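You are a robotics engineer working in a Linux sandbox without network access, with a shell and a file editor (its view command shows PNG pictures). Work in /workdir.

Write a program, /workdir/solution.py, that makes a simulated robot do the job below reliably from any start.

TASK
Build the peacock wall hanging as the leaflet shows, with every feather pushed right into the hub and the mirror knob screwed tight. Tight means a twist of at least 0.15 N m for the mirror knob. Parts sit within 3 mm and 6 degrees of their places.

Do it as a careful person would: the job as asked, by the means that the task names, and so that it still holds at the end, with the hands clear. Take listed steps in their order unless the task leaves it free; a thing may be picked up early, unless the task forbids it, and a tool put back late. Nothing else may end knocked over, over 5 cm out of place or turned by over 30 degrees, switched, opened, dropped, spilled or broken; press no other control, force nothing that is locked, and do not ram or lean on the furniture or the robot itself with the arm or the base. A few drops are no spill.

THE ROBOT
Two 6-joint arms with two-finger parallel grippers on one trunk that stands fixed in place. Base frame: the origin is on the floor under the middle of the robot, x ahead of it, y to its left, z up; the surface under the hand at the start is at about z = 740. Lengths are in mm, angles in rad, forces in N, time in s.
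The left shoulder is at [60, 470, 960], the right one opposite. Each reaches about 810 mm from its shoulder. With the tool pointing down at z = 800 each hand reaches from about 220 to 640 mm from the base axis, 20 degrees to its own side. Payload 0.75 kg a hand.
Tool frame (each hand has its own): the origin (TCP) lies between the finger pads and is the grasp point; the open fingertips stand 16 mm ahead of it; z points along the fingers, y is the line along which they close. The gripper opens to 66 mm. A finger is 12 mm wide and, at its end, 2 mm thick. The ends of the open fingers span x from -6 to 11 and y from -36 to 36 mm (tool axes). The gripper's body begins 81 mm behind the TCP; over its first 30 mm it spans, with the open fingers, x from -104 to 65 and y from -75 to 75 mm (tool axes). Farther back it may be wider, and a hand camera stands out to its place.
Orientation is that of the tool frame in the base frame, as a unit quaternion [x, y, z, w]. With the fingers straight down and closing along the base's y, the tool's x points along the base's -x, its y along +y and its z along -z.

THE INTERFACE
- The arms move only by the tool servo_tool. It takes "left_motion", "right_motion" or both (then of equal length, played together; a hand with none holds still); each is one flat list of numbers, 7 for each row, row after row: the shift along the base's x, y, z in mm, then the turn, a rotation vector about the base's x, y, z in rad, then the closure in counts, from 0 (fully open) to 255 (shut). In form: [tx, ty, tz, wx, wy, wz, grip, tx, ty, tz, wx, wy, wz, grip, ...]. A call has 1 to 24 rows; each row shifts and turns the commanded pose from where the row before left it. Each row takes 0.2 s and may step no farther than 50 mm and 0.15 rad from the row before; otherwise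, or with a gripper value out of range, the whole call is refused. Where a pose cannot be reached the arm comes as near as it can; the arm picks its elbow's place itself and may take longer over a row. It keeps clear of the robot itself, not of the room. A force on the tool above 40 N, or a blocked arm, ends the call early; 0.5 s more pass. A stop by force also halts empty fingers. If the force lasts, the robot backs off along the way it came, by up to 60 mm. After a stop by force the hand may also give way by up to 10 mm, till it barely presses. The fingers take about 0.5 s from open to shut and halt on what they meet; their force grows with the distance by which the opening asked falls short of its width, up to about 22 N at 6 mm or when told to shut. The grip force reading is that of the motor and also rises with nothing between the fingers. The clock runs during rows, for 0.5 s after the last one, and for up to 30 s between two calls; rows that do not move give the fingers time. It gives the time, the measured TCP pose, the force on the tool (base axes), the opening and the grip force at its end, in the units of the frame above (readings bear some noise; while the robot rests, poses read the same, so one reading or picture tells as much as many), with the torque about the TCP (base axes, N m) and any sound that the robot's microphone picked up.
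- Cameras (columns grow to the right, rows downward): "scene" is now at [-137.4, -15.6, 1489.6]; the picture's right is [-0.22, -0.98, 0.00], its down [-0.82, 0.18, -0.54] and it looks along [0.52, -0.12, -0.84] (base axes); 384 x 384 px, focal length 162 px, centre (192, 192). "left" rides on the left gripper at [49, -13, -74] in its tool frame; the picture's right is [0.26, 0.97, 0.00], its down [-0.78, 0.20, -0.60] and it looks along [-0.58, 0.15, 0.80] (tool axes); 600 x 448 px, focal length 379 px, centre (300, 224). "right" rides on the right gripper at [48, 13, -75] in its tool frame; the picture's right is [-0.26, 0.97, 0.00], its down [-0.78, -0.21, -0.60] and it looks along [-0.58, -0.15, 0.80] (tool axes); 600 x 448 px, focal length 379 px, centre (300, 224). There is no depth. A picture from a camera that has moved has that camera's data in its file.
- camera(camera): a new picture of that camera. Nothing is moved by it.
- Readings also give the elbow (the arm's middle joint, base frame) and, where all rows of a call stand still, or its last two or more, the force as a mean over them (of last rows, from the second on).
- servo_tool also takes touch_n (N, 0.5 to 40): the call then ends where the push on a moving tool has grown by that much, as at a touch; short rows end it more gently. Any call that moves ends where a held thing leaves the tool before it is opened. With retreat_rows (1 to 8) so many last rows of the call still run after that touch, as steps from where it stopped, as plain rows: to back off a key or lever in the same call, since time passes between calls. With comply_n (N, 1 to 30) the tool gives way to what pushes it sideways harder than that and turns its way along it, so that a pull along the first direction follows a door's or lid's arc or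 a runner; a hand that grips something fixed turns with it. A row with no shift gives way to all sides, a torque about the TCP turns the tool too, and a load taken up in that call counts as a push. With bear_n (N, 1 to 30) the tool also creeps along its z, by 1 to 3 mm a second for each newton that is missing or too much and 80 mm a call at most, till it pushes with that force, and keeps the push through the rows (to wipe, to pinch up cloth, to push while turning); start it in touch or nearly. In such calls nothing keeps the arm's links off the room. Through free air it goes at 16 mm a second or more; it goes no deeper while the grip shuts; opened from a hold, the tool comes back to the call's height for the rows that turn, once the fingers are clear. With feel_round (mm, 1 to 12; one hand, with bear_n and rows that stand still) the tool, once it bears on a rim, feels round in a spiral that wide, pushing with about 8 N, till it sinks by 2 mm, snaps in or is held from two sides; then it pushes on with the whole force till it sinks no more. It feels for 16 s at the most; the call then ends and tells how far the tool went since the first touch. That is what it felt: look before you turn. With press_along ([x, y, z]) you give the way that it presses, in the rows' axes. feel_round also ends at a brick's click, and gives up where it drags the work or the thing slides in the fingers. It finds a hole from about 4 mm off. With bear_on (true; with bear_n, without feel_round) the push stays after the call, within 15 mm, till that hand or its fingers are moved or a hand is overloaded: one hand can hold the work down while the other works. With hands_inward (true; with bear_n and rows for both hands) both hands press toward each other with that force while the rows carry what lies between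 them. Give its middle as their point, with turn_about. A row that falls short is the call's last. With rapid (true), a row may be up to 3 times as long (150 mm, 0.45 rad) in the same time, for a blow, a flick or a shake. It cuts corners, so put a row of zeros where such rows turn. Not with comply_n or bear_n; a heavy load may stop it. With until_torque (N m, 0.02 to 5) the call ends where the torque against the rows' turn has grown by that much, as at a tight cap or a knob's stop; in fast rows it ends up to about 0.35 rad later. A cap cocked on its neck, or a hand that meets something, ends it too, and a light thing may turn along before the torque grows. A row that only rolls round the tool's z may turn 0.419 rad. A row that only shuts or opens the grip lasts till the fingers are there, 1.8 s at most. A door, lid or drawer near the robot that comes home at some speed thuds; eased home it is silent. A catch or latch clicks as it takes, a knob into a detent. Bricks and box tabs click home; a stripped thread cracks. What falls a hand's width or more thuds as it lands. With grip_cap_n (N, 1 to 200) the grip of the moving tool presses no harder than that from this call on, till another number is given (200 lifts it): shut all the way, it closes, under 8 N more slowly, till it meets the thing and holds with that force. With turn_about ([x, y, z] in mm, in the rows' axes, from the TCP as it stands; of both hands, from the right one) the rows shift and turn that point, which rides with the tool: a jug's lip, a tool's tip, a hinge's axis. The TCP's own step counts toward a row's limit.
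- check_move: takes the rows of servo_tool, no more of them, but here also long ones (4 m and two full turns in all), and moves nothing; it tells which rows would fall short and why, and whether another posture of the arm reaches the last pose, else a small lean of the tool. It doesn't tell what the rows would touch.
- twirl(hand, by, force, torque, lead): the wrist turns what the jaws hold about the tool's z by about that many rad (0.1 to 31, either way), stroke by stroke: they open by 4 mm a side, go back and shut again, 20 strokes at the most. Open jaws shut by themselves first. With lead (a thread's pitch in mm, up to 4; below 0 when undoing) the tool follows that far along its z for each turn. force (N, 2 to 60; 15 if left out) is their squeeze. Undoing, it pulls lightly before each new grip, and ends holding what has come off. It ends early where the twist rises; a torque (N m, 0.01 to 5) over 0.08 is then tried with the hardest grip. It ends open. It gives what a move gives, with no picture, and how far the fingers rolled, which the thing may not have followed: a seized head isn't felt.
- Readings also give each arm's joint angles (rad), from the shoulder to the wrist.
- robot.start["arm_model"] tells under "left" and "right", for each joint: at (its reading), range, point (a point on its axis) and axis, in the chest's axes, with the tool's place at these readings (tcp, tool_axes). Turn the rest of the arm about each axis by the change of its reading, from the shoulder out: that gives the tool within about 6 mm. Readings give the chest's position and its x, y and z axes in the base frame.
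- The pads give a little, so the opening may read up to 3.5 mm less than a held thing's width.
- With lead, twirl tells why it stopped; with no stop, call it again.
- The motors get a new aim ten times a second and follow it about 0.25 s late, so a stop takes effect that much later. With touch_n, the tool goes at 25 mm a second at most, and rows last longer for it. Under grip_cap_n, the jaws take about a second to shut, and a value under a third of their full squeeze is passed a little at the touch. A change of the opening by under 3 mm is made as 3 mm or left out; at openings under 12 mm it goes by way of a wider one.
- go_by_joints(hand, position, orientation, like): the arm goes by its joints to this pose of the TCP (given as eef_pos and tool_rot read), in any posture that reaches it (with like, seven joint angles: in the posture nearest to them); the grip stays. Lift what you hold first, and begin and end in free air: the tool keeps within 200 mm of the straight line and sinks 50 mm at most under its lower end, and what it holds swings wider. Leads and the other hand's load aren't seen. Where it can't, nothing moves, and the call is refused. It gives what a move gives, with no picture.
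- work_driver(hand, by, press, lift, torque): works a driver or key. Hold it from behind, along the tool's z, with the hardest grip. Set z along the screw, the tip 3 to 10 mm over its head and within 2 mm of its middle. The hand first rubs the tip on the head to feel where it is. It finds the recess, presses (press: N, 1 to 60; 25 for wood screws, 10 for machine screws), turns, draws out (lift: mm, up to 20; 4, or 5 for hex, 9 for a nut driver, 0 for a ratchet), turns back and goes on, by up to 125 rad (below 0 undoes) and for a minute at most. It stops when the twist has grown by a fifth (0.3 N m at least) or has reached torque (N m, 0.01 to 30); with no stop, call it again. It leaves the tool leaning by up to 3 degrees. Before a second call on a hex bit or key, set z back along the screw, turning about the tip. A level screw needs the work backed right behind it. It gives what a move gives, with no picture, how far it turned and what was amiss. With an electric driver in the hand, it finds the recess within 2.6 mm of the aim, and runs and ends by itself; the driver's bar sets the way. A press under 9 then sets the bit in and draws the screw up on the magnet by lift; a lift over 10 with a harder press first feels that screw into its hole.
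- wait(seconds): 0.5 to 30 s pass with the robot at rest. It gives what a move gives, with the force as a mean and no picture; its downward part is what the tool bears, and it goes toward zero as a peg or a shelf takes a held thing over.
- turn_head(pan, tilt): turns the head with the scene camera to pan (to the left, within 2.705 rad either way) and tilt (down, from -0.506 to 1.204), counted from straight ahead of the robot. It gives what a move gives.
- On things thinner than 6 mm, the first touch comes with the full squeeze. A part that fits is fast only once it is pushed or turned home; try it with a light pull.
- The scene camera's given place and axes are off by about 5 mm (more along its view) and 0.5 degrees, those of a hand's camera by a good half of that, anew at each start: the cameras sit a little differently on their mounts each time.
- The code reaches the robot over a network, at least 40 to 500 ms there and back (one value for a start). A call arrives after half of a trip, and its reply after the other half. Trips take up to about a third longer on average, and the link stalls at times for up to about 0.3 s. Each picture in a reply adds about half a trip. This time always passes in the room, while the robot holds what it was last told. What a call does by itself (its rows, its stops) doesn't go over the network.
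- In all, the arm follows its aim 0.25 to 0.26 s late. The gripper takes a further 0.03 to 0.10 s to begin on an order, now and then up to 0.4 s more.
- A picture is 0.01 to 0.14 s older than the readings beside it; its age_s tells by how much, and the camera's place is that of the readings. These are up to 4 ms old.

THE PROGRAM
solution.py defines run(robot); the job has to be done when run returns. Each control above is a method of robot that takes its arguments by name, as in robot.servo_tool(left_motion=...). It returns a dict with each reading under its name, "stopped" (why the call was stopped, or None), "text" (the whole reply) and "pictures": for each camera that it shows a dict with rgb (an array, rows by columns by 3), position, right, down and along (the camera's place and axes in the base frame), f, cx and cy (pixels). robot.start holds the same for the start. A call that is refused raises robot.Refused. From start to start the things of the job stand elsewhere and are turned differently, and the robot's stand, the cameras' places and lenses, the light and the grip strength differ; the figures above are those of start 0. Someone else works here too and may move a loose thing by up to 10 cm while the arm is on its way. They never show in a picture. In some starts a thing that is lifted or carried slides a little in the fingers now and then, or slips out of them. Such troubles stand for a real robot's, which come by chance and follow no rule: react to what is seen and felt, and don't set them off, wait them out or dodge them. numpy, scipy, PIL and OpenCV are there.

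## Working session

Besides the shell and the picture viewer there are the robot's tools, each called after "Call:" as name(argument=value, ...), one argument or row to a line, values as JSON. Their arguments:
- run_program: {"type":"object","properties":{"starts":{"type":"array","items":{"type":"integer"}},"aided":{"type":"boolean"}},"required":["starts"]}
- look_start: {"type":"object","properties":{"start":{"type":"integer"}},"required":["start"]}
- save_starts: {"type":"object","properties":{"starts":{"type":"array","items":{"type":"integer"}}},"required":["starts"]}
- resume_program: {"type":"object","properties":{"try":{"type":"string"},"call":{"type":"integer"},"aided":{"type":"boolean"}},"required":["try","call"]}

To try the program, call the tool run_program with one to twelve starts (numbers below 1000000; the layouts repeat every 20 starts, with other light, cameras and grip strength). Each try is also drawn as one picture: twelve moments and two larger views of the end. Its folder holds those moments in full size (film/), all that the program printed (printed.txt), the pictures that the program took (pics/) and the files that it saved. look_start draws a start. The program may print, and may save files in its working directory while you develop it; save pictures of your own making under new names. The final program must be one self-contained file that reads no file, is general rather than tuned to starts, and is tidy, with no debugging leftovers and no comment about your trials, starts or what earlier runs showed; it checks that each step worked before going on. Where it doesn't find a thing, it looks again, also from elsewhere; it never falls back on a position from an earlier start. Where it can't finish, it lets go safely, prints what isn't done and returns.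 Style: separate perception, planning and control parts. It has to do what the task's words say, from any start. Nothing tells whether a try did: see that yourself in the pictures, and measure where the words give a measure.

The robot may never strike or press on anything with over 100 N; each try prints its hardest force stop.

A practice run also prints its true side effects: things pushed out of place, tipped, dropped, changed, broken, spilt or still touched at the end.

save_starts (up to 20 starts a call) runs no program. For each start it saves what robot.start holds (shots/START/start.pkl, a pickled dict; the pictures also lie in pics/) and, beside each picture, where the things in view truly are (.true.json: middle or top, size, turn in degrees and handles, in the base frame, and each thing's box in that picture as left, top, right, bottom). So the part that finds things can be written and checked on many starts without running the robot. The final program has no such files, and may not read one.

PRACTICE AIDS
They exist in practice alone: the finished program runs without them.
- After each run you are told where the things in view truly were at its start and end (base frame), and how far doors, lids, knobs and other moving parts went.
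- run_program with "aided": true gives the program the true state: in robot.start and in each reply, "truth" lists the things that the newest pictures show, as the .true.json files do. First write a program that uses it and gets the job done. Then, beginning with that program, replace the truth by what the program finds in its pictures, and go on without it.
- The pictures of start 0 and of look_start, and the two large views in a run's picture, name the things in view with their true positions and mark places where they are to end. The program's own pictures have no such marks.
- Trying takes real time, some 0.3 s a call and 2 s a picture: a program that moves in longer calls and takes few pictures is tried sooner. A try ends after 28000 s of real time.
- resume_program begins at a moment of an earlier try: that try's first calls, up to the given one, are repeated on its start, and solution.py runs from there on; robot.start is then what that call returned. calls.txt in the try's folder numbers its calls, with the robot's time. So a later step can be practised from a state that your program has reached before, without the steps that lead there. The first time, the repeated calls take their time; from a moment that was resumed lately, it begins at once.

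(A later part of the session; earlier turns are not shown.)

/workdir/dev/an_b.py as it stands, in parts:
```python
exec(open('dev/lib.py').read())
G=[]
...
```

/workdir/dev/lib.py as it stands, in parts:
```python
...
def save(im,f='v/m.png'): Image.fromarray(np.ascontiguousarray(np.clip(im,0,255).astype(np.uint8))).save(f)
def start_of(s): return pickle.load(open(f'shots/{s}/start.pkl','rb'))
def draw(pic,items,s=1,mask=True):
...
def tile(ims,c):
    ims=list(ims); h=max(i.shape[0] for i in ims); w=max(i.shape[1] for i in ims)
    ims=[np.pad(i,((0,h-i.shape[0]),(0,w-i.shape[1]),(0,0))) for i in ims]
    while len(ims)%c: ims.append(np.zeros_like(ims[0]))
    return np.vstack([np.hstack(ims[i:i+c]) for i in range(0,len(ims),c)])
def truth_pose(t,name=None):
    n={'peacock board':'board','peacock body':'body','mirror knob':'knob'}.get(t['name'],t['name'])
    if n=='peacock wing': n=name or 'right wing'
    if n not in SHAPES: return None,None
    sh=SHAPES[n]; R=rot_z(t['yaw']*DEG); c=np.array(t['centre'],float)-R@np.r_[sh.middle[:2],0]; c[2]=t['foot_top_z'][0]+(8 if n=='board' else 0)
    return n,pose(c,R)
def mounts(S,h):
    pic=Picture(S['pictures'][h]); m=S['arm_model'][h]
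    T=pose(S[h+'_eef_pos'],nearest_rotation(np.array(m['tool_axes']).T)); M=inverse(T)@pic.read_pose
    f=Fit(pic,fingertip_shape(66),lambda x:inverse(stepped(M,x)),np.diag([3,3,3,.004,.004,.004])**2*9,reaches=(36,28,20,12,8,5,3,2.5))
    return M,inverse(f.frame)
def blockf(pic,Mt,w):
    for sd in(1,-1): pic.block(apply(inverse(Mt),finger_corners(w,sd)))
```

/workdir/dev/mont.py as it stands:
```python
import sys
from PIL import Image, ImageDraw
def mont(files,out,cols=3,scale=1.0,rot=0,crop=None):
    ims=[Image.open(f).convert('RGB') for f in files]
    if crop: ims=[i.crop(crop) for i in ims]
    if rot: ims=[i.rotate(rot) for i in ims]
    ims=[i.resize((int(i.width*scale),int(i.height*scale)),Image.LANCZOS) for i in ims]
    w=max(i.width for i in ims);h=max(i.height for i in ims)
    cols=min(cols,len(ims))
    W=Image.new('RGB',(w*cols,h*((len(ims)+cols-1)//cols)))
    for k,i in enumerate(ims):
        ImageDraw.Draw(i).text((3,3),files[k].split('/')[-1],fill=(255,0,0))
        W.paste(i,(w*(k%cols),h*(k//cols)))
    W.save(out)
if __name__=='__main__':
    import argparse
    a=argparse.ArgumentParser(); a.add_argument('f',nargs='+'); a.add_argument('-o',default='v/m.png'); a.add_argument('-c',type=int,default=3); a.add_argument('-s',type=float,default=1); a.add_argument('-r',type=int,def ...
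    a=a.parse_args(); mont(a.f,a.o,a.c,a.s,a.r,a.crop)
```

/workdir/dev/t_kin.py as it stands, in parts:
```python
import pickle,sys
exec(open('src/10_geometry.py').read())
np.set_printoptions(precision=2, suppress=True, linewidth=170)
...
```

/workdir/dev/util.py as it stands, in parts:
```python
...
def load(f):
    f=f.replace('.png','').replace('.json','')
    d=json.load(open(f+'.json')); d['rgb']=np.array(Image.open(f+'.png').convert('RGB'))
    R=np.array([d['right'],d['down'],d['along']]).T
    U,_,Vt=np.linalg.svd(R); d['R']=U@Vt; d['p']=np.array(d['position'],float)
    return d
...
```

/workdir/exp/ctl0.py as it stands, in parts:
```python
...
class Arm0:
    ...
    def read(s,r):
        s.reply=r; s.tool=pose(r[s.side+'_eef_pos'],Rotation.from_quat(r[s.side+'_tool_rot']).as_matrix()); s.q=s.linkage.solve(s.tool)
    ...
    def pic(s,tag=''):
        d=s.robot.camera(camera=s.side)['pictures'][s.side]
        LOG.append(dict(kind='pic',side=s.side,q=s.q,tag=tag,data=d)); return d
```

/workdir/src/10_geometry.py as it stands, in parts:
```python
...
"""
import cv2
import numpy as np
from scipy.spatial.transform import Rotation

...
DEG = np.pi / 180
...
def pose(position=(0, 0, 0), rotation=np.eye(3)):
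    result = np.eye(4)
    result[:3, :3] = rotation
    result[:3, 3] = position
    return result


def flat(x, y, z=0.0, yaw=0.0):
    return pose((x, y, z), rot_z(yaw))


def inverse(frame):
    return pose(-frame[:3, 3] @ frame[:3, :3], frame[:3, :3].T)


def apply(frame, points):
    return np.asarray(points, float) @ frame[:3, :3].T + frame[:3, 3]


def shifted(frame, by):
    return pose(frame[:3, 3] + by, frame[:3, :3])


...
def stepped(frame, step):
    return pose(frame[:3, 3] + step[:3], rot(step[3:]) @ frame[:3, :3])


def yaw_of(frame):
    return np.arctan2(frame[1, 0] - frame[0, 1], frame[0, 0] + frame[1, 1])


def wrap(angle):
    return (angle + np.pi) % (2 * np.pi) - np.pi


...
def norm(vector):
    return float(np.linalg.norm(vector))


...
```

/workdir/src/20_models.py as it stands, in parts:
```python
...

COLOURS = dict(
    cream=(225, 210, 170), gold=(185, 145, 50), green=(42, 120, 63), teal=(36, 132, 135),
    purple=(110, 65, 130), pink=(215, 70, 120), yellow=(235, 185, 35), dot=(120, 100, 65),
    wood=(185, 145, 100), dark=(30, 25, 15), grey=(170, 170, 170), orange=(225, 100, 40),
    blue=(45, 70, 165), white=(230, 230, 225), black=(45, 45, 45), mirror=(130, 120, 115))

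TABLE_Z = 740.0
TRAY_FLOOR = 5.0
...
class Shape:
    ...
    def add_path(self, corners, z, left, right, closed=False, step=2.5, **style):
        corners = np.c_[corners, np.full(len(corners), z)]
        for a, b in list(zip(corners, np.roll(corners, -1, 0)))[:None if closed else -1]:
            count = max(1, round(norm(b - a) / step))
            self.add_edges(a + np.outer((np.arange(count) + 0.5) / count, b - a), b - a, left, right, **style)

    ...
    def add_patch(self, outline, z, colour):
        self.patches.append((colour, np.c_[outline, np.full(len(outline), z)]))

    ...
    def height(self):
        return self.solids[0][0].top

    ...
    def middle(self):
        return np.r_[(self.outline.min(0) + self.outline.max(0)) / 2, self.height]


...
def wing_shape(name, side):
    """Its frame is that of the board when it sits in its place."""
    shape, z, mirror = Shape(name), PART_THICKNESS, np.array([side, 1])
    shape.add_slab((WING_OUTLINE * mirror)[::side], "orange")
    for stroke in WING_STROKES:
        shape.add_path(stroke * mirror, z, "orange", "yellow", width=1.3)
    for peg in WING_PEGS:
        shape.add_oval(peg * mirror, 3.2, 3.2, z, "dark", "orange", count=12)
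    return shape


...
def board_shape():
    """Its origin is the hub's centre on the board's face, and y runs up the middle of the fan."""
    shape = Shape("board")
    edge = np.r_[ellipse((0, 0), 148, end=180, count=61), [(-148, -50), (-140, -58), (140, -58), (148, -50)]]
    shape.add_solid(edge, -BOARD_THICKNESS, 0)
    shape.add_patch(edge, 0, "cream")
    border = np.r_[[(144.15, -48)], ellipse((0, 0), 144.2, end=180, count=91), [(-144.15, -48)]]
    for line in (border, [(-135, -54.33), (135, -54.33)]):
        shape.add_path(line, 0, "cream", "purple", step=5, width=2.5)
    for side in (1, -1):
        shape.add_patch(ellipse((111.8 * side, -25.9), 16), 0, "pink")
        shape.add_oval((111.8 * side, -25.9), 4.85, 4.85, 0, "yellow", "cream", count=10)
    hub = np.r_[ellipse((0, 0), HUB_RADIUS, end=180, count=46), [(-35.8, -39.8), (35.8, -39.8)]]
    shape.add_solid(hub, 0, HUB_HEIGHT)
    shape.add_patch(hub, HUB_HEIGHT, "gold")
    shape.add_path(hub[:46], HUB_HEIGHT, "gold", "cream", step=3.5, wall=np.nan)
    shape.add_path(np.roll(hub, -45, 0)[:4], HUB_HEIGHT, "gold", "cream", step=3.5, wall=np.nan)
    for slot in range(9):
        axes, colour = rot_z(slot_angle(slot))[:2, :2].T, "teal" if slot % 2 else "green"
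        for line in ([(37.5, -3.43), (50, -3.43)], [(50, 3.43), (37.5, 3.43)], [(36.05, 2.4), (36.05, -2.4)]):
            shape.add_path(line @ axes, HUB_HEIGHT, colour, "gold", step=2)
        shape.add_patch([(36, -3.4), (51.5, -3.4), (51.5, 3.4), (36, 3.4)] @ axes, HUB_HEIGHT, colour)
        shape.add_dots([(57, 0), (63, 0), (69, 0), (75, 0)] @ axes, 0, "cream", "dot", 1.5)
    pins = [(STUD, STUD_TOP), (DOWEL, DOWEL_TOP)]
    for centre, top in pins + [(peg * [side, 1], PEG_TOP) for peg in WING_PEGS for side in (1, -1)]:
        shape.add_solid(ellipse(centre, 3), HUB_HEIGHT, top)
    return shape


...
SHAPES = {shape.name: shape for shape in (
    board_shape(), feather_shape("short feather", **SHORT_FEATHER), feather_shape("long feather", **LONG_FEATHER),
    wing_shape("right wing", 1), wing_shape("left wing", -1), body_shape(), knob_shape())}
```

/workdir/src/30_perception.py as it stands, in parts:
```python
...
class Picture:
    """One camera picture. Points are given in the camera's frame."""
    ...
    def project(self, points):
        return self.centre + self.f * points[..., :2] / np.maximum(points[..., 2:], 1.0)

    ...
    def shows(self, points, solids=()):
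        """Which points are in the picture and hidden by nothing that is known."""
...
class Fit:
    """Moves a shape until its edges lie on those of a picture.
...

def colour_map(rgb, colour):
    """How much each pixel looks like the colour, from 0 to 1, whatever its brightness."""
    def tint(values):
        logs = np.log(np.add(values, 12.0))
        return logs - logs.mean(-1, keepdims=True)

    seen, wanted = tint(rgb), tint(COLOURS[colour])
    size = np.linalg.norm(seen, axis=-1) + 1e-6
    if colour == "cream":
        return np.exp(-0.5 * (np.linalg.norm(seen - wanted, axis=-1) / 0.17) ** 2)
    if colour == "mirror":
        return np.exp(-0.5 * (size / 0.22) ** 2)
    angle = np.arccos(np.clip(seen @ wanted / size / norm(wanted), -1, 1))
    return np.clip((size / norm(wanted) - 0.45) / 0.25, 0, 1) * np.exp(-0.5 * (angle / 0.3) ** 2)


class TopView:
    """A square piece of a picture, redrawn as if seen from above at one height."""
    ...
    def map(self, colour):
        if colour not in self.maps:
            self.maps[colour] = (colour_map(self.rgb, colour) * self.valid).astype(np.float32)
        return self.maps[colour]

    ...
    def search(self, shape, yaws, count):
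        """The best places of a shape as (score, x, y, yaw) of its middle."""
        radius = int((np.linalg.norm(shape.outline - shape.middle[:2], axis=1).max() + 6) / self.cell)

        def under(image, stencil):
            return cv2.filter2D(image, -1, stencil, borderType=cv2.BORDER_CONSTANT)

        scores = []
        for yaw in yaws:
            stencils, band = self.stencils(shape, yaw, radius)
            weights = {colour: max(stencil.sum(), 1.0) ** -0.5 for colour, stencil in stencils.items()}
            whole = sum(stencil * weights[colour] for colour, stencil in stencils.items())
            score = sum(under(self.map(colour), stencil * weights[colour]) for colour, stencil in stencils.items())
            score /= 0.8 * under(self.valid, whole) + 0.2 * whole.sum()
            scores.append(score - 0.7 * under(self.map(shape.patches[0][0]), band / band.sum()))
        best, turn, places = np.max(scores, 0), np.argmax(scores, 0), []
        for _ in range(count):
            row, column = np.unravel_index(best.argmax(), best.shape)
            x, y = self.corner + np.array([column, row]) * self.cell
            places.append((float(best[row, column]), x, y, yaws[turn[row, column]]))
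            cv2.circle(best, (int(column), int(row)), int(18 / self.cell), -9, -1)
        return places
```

```bash
cd /workdir && cat > dev/cols.py <<'EOF'
exec(open('dev/lib.py').read())
import collections
def tint(v):
    l=np.log(np.add(v,12.)); return l-l.mean(-1,keepdims=True)
B2=np.array([[1,-1,0],[1,1,-2]])/np.array([[2**.5],[6**.5]])
st=collections.defaultdict(list); keep=[]
for s in range(20):
    S=start_of(s)
    for h in('left','right'):
        M,Mt=mounts(S,h); pic=Picture(S['pictures'][h]); blockf(pic,Mt,66); cam=pic.read_pose@inverse(M)@Mt
        tr=json.load(open(f'shots/{s}/pics/000_{h}.true.json'))['things']; tb=[t for t in tr if t['name']=='peacock board']
        if not tb: continue
        B=truth_pose(tb[0])[1]; best=None
        for dx in range(-36,37,12):
          for dy in range(-36,37,12):
            cam0=shifted(cam,(dx,dy,0)); f=Fit(pic,SHAPES['board'],lambda x:inverse(stepped(cam0,x))@B,np.diag([10,10,10,.05,.05,.05])**2,reaches=(12,8,4,2.5))
            if best is None or f.matched>best.matched: best=f
        if best.share<.5 or best.matched<60: print(s,h,'no',best.matched,best.expected); continue
        cam=B@inverse(best.frame); keep.append((s,h,cam,Mt))
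        for t in tr:
            n,T=truth_pose(t)
            if n is None or 'wing' in n and 0: continue
            sh=SHAPES[n]; C=inverse(cam)@T
            if n!='board':
                fs=[(Fit(pic,SHAPES[m],lambda x:inverse(cam)@stepped(truth_pose(t,m)[1],np.r_[x[:3],0,0,x[3]]),np.diag([5,5,2,.05])**2,reaches=(10,6,4,2.5)),m) for m in([n] if 'wing' not in n else['left wing','right wing'])]
                f,n=max(fs,key=lambda a:a[0].matched); sh=SHAPES[n]; C=f.frame
                if f.share<.5 or f.matched<30: continue
            lab=np.zeros(pic.blocked.shape,np.uint8); names=[]
            for c,o in sh.patches:
                if c not in names: names.append(c)
                cv2.fillPoly(lab,[np.round(pic.project(apply(C,o))*16-8).astype(np.int32)],names.index(c)+1,shift=4)
            for i,c in enumerate(names):
                m=(lab==i+1)&(pic.blocked==0); me=cv2.erode(m.astype(np.uint8),np.ones((3,3)))>0
                if me.sum()>5: st[(n if n in('board','knob') else '',c)].append(np.median(pic.rgb[me],0))
pickle.dump(keep,open('dev/keep.pkl','wb'))
for k,v in st.items():
    v=np.array(v); t=tint(v)@B2.T; a=np.arctan2(t[:,1],t[:,0]); w=tint(COLOURS[k[1]])@B2.T; a=wrap(a-np.arctan2(w[1],w[0]))
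    print(k,len(v),'med',np.median(v,0).round(),'size',np.percentile(np.hypot(*t.T),[0,10,50,90,100]),'model %.2f %.2f'%(norm(w),np.arctan2(w[1],w[0])),'dang',np.percentile(a,[0,10,50,90,100]))
EOF
time python3 dev/cols.py; python3 dev/mont.py shots/{1,3,4,5,6,7,8,9,12,13,16,19}/pics/000_left.png -c 4 -s 0.6 -o v/m.png && echo ok
```

```text
6 right no 24 29
7 right no 19 28
10 right no 16 21
12 left no 53 139
13 right no 20 28
17 left no 10 21
('board', 'cream') 34 med [226. 216. 189.] size [0.08 0.1  0.15 0.19 0.21] model 0.19 1.33 dang [-0.21 -0.16 -0.03  0.19  0.44]
('board', 'gold') 34 med [201. 163.  76.] size [0.54 0.6  0.66 0.74 0.82] model 0.87 1.38 dang [-0.08 -0.07 -0.04 -0.01  0.04]
('board', 'green') 33 med [ 67. 131.  85.] size [0.32 0.36 0.43 0.46 0.52] model 0.64 2.99 dang [-0.34 -0.23 -0.09  0.06  0.13]
('board', 'teal') 31 med [ 61. 144. 146.] size [0.41 0.5  0.61 0.68 0.79] model 0.91 -2.60 dang [-0.08 -0.07 -0.02  0.03  0.04]
('', 'green') 77 med [ 63. 120.  74.] size [0.3  0.34 0.41 0.48 0.51] model 0.64 2.99 dang [-1.03 -0.62 -0.15  0.03  0.17]
('', 'yellow') 116 med [215. 180.  64.] size [0.5  0.6  0.84 1.05 1.36] model 1.27 1.44 dang [-0.12 -0.06 -0.02  0.03  0.07]
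('', 'orange') 84 med [210. 105.  48.] size [0.79 0.85 0.92 1.02 1.13] model 1.07 1.05 dang [-0.08 -0.04  0.01  0.07  0.16]
('', 'blue') 138 med [ 58.  75. 144.] size [0.31 0.48 0.59 0.69 0.76] model 0.82 -1.89 dang [-0.14 -0.06  0.05  0.26  1.06]
('board', 'pink') 26 med [210.  98. 133.] size [0.44 0.46 0.52 0.57 0.6 ] model 0.72 0.04 dang [-0.01  0.01  0.09  0.17  0.18]
('board', 'yellow') 21 med [236. 194.  61.] size [0.65 0.76 0.9  1.01 1.15] model 1.27 1.44 dang [-0.07 -0.05 -0.02  0.02  0.04]
('', 'teal') 56 med [ 54. 122. 120.] size [0.34 0.45 0.58 0.71 0.8 ] model 0.91 -2.60 dang [-0.09 -0.07 -0.03  0.02  0.04]
('', 'pink') 52 med [180.  83.  90.] size [0.48 0.52 0.56 0.62 0.64] model 0.72 0.04 dang [0.12 0.29 0.38 0.49 0.61]
('', 'dark') 32 med [65. 12.  0.] size [0.18 1.13 1.32 1.44 1.53] model 0.32 1.29 dang [-0.68 -0.5  -0.35  2.56  3.04]
('knob', 'gold') 9 med [161. 132.  67.] size [0.5  0.54 0.59 0.67 0.68] model 0.87 1.38 dang [-0.08 -0.07 -0.05 -0.01 -0.01]
('knob', 'mirror') 9 med [121. 115. 107.] size [0.02 0.05 0.08 0.11 0.11] model 0.08 0.87 dang [-0.01  0.02  0.11  0.19  0.29]
('', 'white') 5 med [140. 146. 162.] size [0.03 0.03 0.09 0.13 0.15] model 0.02 1.57 dang [-1.97 -0.12  2.84  2.96  3.01]
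ok
real	0m38.573s
user	0m38.454s
sys	0m0.117s
```

View /workdir/v/m.png

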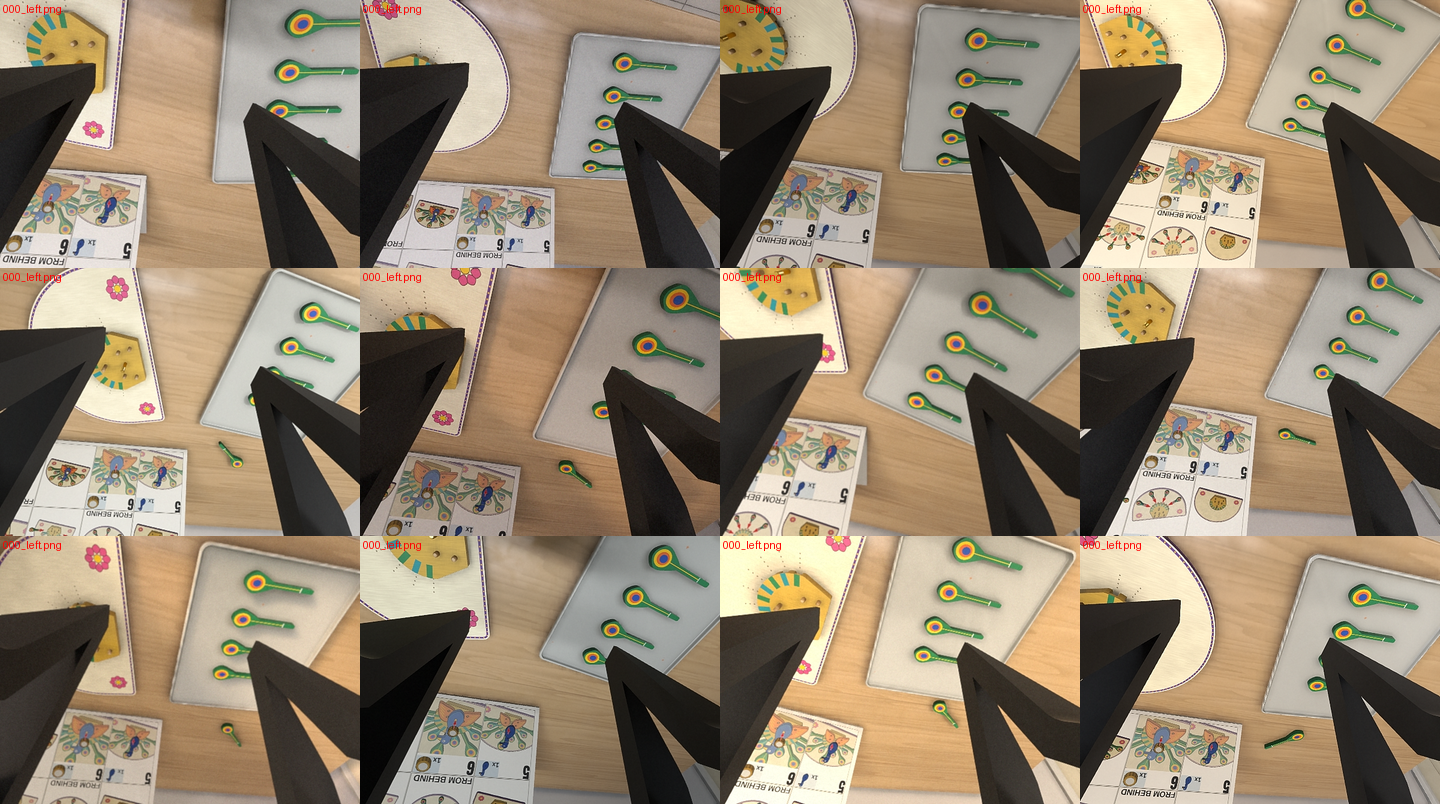

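```bash
cd /workdir && python3 - <<'EOF'
import re
s=open('src/20_models.py').read()
a=s.index('COLOURS = dict('); b=s.index('TABLE_Z')
s=s[:a]+'''COLOURS = dict(
    cream=(225, 212, 178), gold=(192, 152, 60), green=(52, 122, 68), teal=(46, 130, 131),
    purple=(110, 65, 130), pink=(208, 80, 115), yellow=(230, 184, 44), dot=(120, 100, 65),
    dark=(45, 20, 12), grey=(170, 170, 170), orange=(218, 102, 44), blue=(52, 72, 156),
    white=(230, 230, 225), black=(45, 45, 45), mirror=(125, 118, 112))

'''+s[b:]
open('src/20_models.py','w').write(s)
s=open('src/30_perception.py').read()
s=s.replace("max(stencil.sum(), 1.0) ** -0.5","max(stencil.sum(), 1.0) ** -0.75")
s=s.replace("""            scores.append(score - 0.7 * under(self.map(shape.patches[0][0]), band / band.sum()))
""","""            if shape.name != "board":
                score -= 0.7 * under(self.map(shape.patches[0][0]), band / band.sum())
            scores.append(score)
""")
open('src/30_perception.py','w').write(s)
EOF
cat > dev/t_det.py <<'EOF'
exec(open('dev/lib.py').read())
out=pickle.load(open('dev/an_a.pkl','rb')); sh=SHAPES['board']; rng=np.random.default_rng(0); rows=[]
for run,(S,B,M,res) in out.items():
    LOG=pickle.load(open(f'runs/{run}/log.pkl','rb'))[2]
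    for e in res:
        if e['tag']!='pose': continue
        pic=Picture(LOG[e['i']]['data']); h=e['h']; blockf(pic,M[h][1],66); cam=pic.read_pose@inverse(M[h][0])@M[h][1]
        c=apply(B,sh.middle); c[2]=758; pl=TopView(pic,cam,c,180,3.0).search(sh,np.arange(0,360,5)*DEG,2)
        rows.append((pl[0][0],pl[1][0],wrap(pl[0][3]-yaw_of(B))/DEG,norm(np.array(pl[0][1:3])-c[:2])))
rows=np.array(rows); print(np.percentile(rows[:,0],[0,10,50,100])); print(rows[(np.abs(rows[:,2])>8)|(rows[:,3]>30)],len(rows))
import collections
hit=collections.defaultdict(list); false=collections.defaultdict(list)
for s,h,cam,Mt in pickle.load(open('dev/keep.pkl','rb')):
    S=start_of(s); pic=Picture(S['pictures'][h]); blockf(pic,Mt,66); tr=[truth_pose(t) for t in json.load(open(f'shots/{s}/pics/000_scene.true.json'))['things']]; tr+=[truth_pose(t) for t in json.load(open(f'shots/{s}/pics/000_{h}.true.json'))['things']]
    tv=TopView(pic,cam,(480,250 if h=='left' else -250,753),300,2.0)
    for n in(['long feather'] if h=='left' else['short feather','right wing','left wing','body','knob']):
        sh=SHAPES[n]; t0=time.time(); pl=tv.search(sh,np.arange(0,360,8)*DEG if n!='knob' else[0.],6); dt=time.time()-t0
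        mids=[apply(T,SHAPES[m].middle)[:2] for m,T in tr if m and m[-4:]==n[-4:] and(m==n or 'wing' in n)]
        for sc,x,y,yaw in pl:
            T=flat(x,y,745,yaw)@pose(-sh.middle*[1,1,0]); f=Fit(pic,sh,lambda x:inverse(cam)@stepped(T,np.r_[x[:3],0,0,x[3]]),np.diag([3,3,3,.07])**2,reaches=(6,4,2.5))
            d=min([norm(m-(x,y)) for m in mids]+[999]); (hit if d<12 else false)[n].append((sc,f.share,f.matched))
for n in false:
    H=np.array(hit[n]); F=np.array(false[n]); print(n,len(H),'score',np.percentile(H[:,0],[0,10,25,50,100]),'share',np.percentile(H[:,1],[0,10,25,50,100]),dt); print('   false',F[np.argsort(-F[:,0])[:5]].round(2).tolist(),F[np.argsort(-F[:,1]*(F[:,2]>20))[:3]].round(2).tolist())
EOF
time python3 dev/t_det.py
```

```text
[0.37 0.56 0.61 0.7 ]
[[  0.62   0.59  81.    53.08]
 [  0.6    0.58  41.    24.74]
 [  0.37   0.37   1.    33.14]
 [  0.58   0.53  -9.    12.37]
 [  0.58   0.56  41.    40.8 ]
 [  0.6    0.54 -40.    36.12]
 [  0.58   0.58  10.     6.  ]
 [  0.6    0.6  -35.    48.09]
 [  0.52   0.51  10.    10.82]
 [  0.6    0.54   5.    37.11]
 [  0.58   0.56  10.    27.66]
 [  0.64   0.58  10.     9.  ]
 [  0.59   0.57  10.    16.16]
 [  0.65   0.58  10.    21.21]] 84
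long feather 50 score [0.39 0.41 0.44 0.48 0.59] share [0.4  0.71 0.77 0.81 1.  ] 0.02191901206970215
   false [[0.51, 0.44, 26.0], [0.51, 0.43, 52.0], [0.5, 0.41, 50.0], [0.5, 0.53, 33.0], [0.49, 0.41, 48.0]] [[0.42, 0.77, 69.0], [0.47, 0.73, 70.0], [0.46, 0.63, 43.0]]
short feather 41 score [0.16 0.21 0.23 0.25 0.33] share [0.55 0.77 0.79 0.82 0.96] 0.02191901206970215
   false [[0.42, 0.4, 16.0], [0.38, 0.29, 12.0], [0.29, 0.34, 13.0], [0.29, 0.36, 16.0], [0.28, 0.31, 16.0]] [[0.28, 0.31, 16.0], [0.28, 0.79, 15.0], [0.25, 0.09, 6.0]]
right wing 34 score [0.41 0.78 0.8  0.83 0.88] share [0.13 0.26 0.31 0.36 0.76] 0.02191901206970215
   false [[0.67, 0.28, 20.0], [0.66, 0.38, 23.0], [0.58, 0.21, 22.0], [0.55, 0.19, 23.0], [0.55, 0.21, 24.0]] [[0.66, 0.38, 23.0], [0.45, 0.24, 22.0], [0.48, 0.23, 27.0]]
left wing 33 score [0.42 0.76 0.79 0.83 0.88] share [0.07 0.28 0.33 0.38 0.76] 0.02191901206970215
   false [[0.68, 0.29, 19.0], [0.65, 0.29, 20.0], [0.55, 0.12, 14.0], [0.55, 0.16, 19.0], [0.55, 0.18, 21.0]] [[0.44, 0.27, 25.0], [0.53, 0.26, 22.0], [0.48, 0.24, 28.0]]
body 9 score [0.39 0.41 0.45 0.5  0.63] share [0.26 0.35 0.46 0.55 0.65] 0.02191901206970215
   false [[0.58, 0.0, 0.0], [0.57, 0.29, 26.0], [0.56, 0.0, 0.0], [0.55, 0.0, 0.0], [0.54, 0.0, 0.0]] [[0.57, 0.29, 26.0], [0.38, 0.2, 28.0], [0.47, 0.19, 29.0]]
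knob 1 score [0.58 0.58 0.58 0.58 0.58] share [0.99 0.99 0.99 0.99 0.99] 0.02191901206970215
   false [[0.6, 0.0, 0.0], [0.59, 0.0, 0.0], [0.59, 0.0, 0.0], [0.58, 0.0, 0.0], [0.58, 0.0, 0.0]] [[0.56, 0.0, 0.0], [0.54, 0.0, 0.0], [0.53, 0.08, 5.0]]
real	2m31.834s
user	2m33.887s
sys	0m1.118s
```

```bash
cd /workdir && cat > dev/t_det2.py <<'EOF'
exec(open('dev/lib.py').read())
ims=[]
K=[k for k in pickle.load(open('dev/keep.pkl','rb')) if k[1]=='right']; print([k[0] for k in K])
for s,h,cam,Mt in [K[1],K[3],K[7]]:
    S=start_of(s); pic=Picture(S['pictures'][h]); blockf(pic,Mt,66); tv=TopView(pic,cam,(400,-250,753),200,2.0); items=[]
    for n,c in(('short feather',4),('right wing',1),('left wing',1),('body',1),('knob',1)):
        sh=SHAPES[n]
        for sc,x,y,yaw in tv.search(sh,np.arange(0,360,8)*DEG if n!='knob' else[0.],c):
            T=flat(x,y,745,yaw)@pose(-sh.middle*[1,1,0]); f=Fit(pic,sh,lambda x:inverse(cam)@stepped(T,np.r_[x[:3],0,0,x[3]]),np.diag([3,3,3,.07])**2,reaches=(6,4,2.5)); items.append((sh,f.frame)); print(s,n,round(sc,2),f.matched,f.expected)
    m=np.stack([tv.map('pink')+tv.map('orange'),tv.map('teal'),tv.map('blue')],-1)*255+tv.map('yellow')[...,None]*[255,255,0]
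    ims+=[draw(pic,items),cv2.resize(m.astype(np.float32),(448,448)).clip(0,255).astype(np.uint8)]
save(tile(ims,2))
EOF
python3 dev/t_det2.py | tr '\n' ';'
```

```text
[0, 1, 2, 3, 4, 5, 8, 9, 11, 12, 14, 15, 16, 17, 18, 19];1 short feather 0.42 16 40;1 short feather 0.31 120 125;1 short feather 0.3 100 107;1 short feather 0.27 17 21;1 right wing 0.84 59 106;1 left wing 0.87 80 116;1 body 0.46 0 32;1 knob 0.61 0 65;3 short feather 0.23 100 125;3 short feather 0.22 103 125;3 short feather 0.2 103 125;3 short feather 0.18 2 115;3 right wing 0.8 38 119;3 left wing 0.85 91 120;3 body 0.32 0 162;3 knob 0.61 0 64;9 short feather 0.38 12 41;9 short feather 0.25 11 18;9 short feather 0.24 10 81;9 short feather 0.24 9 93;9 right wing 0.88 45 119;9 left wing 0.8 32 119;9 body 0.41 0 48;9 knob 0.55 0 83;
```

View /workdir/v/m.png

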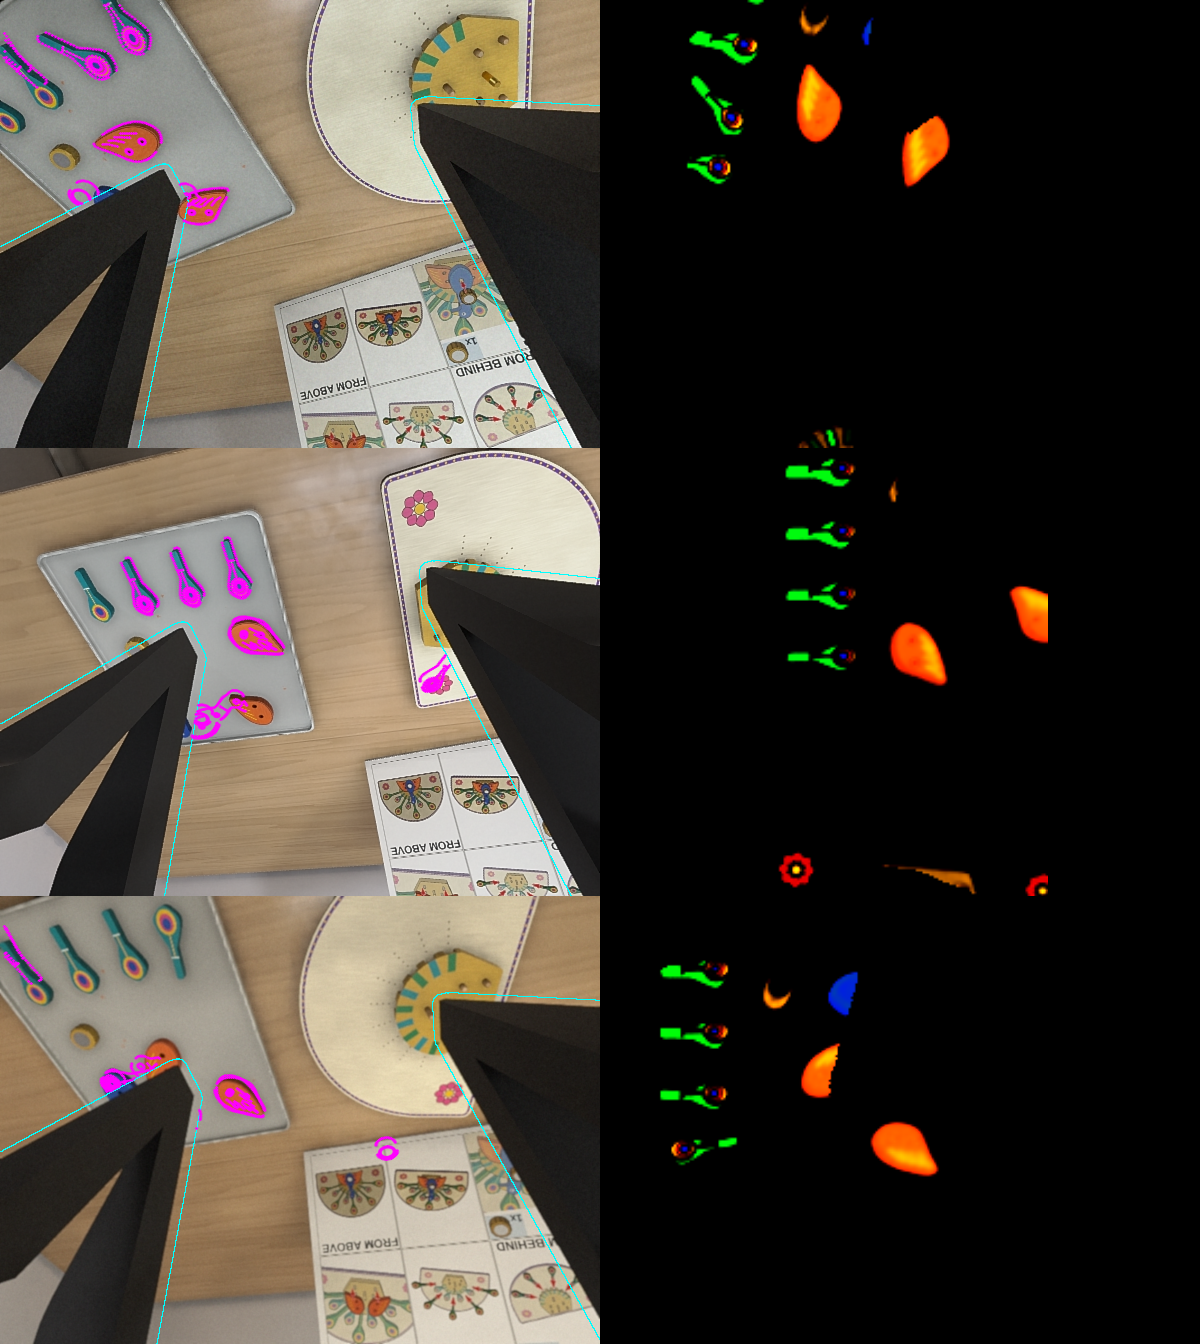

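```bash
cd /workdir && python3 - <<'EOF'
s=open('src/30_perception.py').read()
a=s.index('def colour_map')
s=s[:a]+'''def tint(rgb):
    """Two channels of colour that do not depend on brightness."""
    logs = np.log(np.asarray(rgb, np.float32) + 12)
    return np.moveaxis(logs @ np.float32([[0.71, 0.41], [-0.71, 0.41], [0, -0.82]]), -1, 0)


@cache
def template(shape, cell):
    """The shape from above, round its middle, and how much each cell counts."""
    radius = int((np.linalg.norm(shape.outline - shape.middle[:2], axis=1).max() + 8) / cell)
    size = 2 * radius + 1
    rgb = np.full((4 * size, 4 * size, 3), COLOURS["wood" if shape.name == "board" else "grey"], np.uint8)
    inside = np.zeros(rgb.shape[:2], np.uint8)
    for colour, outline in shape.patches:
        corners = np.round(((outline - shape.middle)[:, :2] * 4 / cell + 2 * size - 0.5) * 16).astype(np.int32)
        cv2.fillPoly(rgb, [corners], COLOURS[colour], shift=4)
        cv2.fillPoly(inside, [corners], 1, shift=4)
    weight = np.float32(cv2.distanceTransform(1 - inside, cv2.DIST_L2, 5) < 28 / cell)
    rgb, weight = (cv2.resize(image, (size, size), interpolation=cv2.INTER_AREA)
                   for image in (cv2.GaussianBlur(rgb, (0, 0), 5 / cell), weight))
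    return np.dstack([weight, *(weight * tint(rgb)), weight * (tint(rgb) ** 2).sum(0)])


class TopView:
    """A square piece of a picture, redrawn as if seen from above at one height."""

    def __init__(self, picture, camera, centre, half_size, cell):
        self.cell, self.corner = cell, np.array(centre[:2]) - half_size
        ticks = np.arange(int(2 * half_size / cell)) * cell
        grid = np.stack(np.meshgrid(ticks + self.corner[0], ticks + self.corner[1]), -1)
        points = apply(inverse(camera), np.c_[grid.reshape(-1, 2), np.full(len(ticks) ** 2, centre[2])])
        valid = np.float32(picture.shows(points).reshape(grid.shape[:2]))
        at = np.float32(picture.project(points) - 0.5).reshape(grid.shape)
        blur = 0.4 * cell * picture.f / abs(camera[2, 3] - centre[2])
        colours = tint(cv2.remap(cv2.GaussianBlur(picture.rgb, (0, 0), blur), at[..., 0], at[..., 1], cv2.INTER_LINEAR))
        self.layers = np.array([valid, *(valid * colours), valid * (colours ** 2).sum(0)])

    def search(self, shape, count, step=8 * DEG):
        """The best places of a shape as (score, x, y, yaw) of its middle; the score is at most 1."""
        stack = template(shape, self.cell)
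        size, radius = len(self.layers[0]), len(stack) // 2
        padded = (fft.next_fast_len(size + radius, True),) * 2
        seen = fft.rfft2(self.layers, padded)
        yaws = np.arange(0, 2 * np.pi if shape.name != "knob" else step, step)
        scores = []
        for yaw in yaws:
            turn = cv2.getRotationMatrix2D((radius, radius), 180 - yaw / DEG, 1)
            wanted = fft.rfft2(np.moveaxis(cv2.warpAffine(stack, turn, stack.shape[:2]), -1, 0), padded)
            products = [*(seen[:3] * wanted[0]), *(seen[0] * wanted[1:3]), seen[3] * wanted[0] + seen[0] * wanted[3],
                        seen[1] * wanted[1] + seen[2] * wanted[2]]
            sums = fft.irfft2(np.array(products), padded)[:, radius:radius + size, radius:radius + size]
            area = np.maximum(sums[0], 1)
            a, b, square, product = sums[1:3] / area, sums[3:5] / area, sums[5] / area, sums[6] / area
            spread = square - (a * a + b * b).sum(0) + 0.3 * ((a - b) ** 2).sum(0) + 0.005
            scores.append(2 * (product - (a * b).sum(0)) / spread * (area / stack[..., 0].sum()) ** 0.4)
        best, turn, places = np.max(scores, 0), np.argmax(scores, 0), []
        for _ in range(count):
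            row, column = np.unravel_index(best.argmax(), best.shape)
            x, y = self.corner + np.array([column, row]) * self.cell
            places.append((float(best[row, column]), x, y, yaws[turn[row, column]]))
            cv2.circle(best, (int(column), int(row)), int(18 / self.cell), -1, -1)
        return places


'''
open('src/30_perception.py','w').write(s)
s=open('src/10_geometry.py').read()
s=s.replace("import cv2\nimport numpy as np\n","from functools import cache\n\nimport cv2\nimport numpy as np\nfrom scipy import fft\n")
open('src/10_geometry.py','w').write(s)
s=open('src/20_models.py').read()
s=s.replace("mirror=(125, 118, 112))","mirror=(125, 118, 112), wood=(185, 145, 105))")
s=s.replace("""        shape.add_path(stroke * mirror, z, "orange", "yellow", width=1.3)
""","""        shape.add_path(stroke * mirror, z, "orange", "yellow", width=1.3)
        shape.add_patch(np.r_[np.add(stroke, 0.4), np.add(stroke, -0.4)[::-1]] * mirror, z, "yellow")
""")
s=s.replace("""    shape.add_patch(edge, 0, "cream")
""","""    shape.add_patch(edge, 0, "cream")
""")
open('src/20_models.py','w').write(s)
s=open('dev/t_det.py').read()
s=s.replace("search(sh,np.arange(0,360,5)*DEG,2)","search(sh,2,5*DEG)").replace("tv.search(sh,np.arange(0,360,8)*DEG if n!='knob' else[0.],6)","tv.search(sh,6)").replace("300,2.0)","256,2.0)").replace("f.share,f.matched))","f.share,f.matched,d))")
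open('dev/t_det.py','w').write(s)
EOF
time python3 dev/t_det.py
```

```text
[0.26 0.59 0.66 0.74]
[[ 0.26  0.25 -9.    4.24]
 [ 0.6   0.56 10.    6.  ]
 [ 0.59  0.57 10.   10.82]
 [ 0.65  0.57  5.   34.21]
 [ 0.63  0.6  10.   25.46]
 [ 0.67  0.6  10.    9.  ]] 84
long feather 54 score [0.7  0.73 0.77 0.81 0.87] share [0.55 0.72 0.75 0.8  1.  ] 0.0041463375091552734
   false [[0.73, 0.32, 57.0, 17.09], [0.73, 0.35, 61.0, 17.12], [0.72, 0.41, 64.0, 19.42], [0.72, 0.31, 54.0, 74.03], [0.72, 0.31, 52.0, 73.44]] [[0.71, 0.47, 73.0, 17.12], [0.7, 0.42, 64.0, 18.79], [0.72, 0.41, 64.0, 19.42]]
short feather 58 score [0.51 0.69 0.73 0.75 0.87] share [0.56 0.76 0.8  0.82 0.96] 0.0041463375091552734
   false [[0.53, 0.11, 14.0, 21.38], [0.53, 0.29, 12.0, 21.21], [0.53, 0.57, 36.0, 12.04], [0.52, 0.13, 17.0, 22.2], [0.52, 0.15, 19.0, 25.02]] [[0.53, 0.57, 36.0, 12.04], [0.48, 0.41, 52.0, 36.36], [0.51, 0.41, 48.0, 20.81]]
right wing 34 score [0.42 0.81 0.85 0.87 0.91] share [0.14 0.26 0.3  0.34 0.76] 0.0041463375091552734
   false [[0.57, 0.28, 20.0, 16.0], [0.57, 0.21, 24.0, 16.28], [0.55, 0.17, 20.0, 18.25], [0.53, 0.11, 13.0, 25.32], [0.52, 0.21, 24.0, 19.21]] [[0.5, 0.38, 26.0, 15.03], [0.5, 0.31, 36.0, 19.1], [0.51, 0.3, 35.0, 16.12]]
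left wing 33 score [0.45 0.82 0.84 0.87 0.94] share [0.19 0.27 0.32 0.38 0.76] 0.0041463375091552734
   false [[0.58, 0.38, 32.0, 14.0], [0.58, 0.22, 26.0, 14.87], [0.56, 0.19, 21.0, 19.0], [0.55, 0.21, 24.0, 18.38], [0.55, 0.18, 21.0, 17.2]] [[0.44, 0.5, 21.0, 211.26], [0.58, 0.38, 32.0, 14.0], [0.49, 0.3, 33.0, 16.28]]
body 14 score [0.4  0.49 0.52 0.59 0.81] share [0.13 0.17 0.37 0.55 0.86] 0.0041463375091552734
   false [[0.6, 0.17, 17.0, 47.8], [0.57, 0.24, 39.0, 48.01], [0.56, 0.14, 27.0, 18.03], [0.56, 0.18, 14.0, 15.3], [0.56, 0.09, 9.0, 28.32]] [[0.57, 0.24, 39.0, 48.01], [0.54, 0.17, 34.0, 51.09], [0.37, 0.16, 31.0, 447.89]]
knob 13 score [0.22 0.43 0.45 0.48 0.61] share [0.   0.   0.67 0.7  1.  ] 0.0041463375091552734
   false [[0.39, 0.5, 4.0, 387.01], [0.36, 0.54, 7.0, 348.28], [0.34, 0.18, 15.0, 536.78], [0.31, 0.25, 12.0, 358.96], [0.31, 0.18, 6.0, 999.0]] [[0.26, 0.3, 25.0, 478.83], [0.28, 0.18, 15.0, 58.14], [0.27, 0.06, 5.0, 396.23]]
real	0m23.062s
user	0m26.315s
sys	0m0.347s
```

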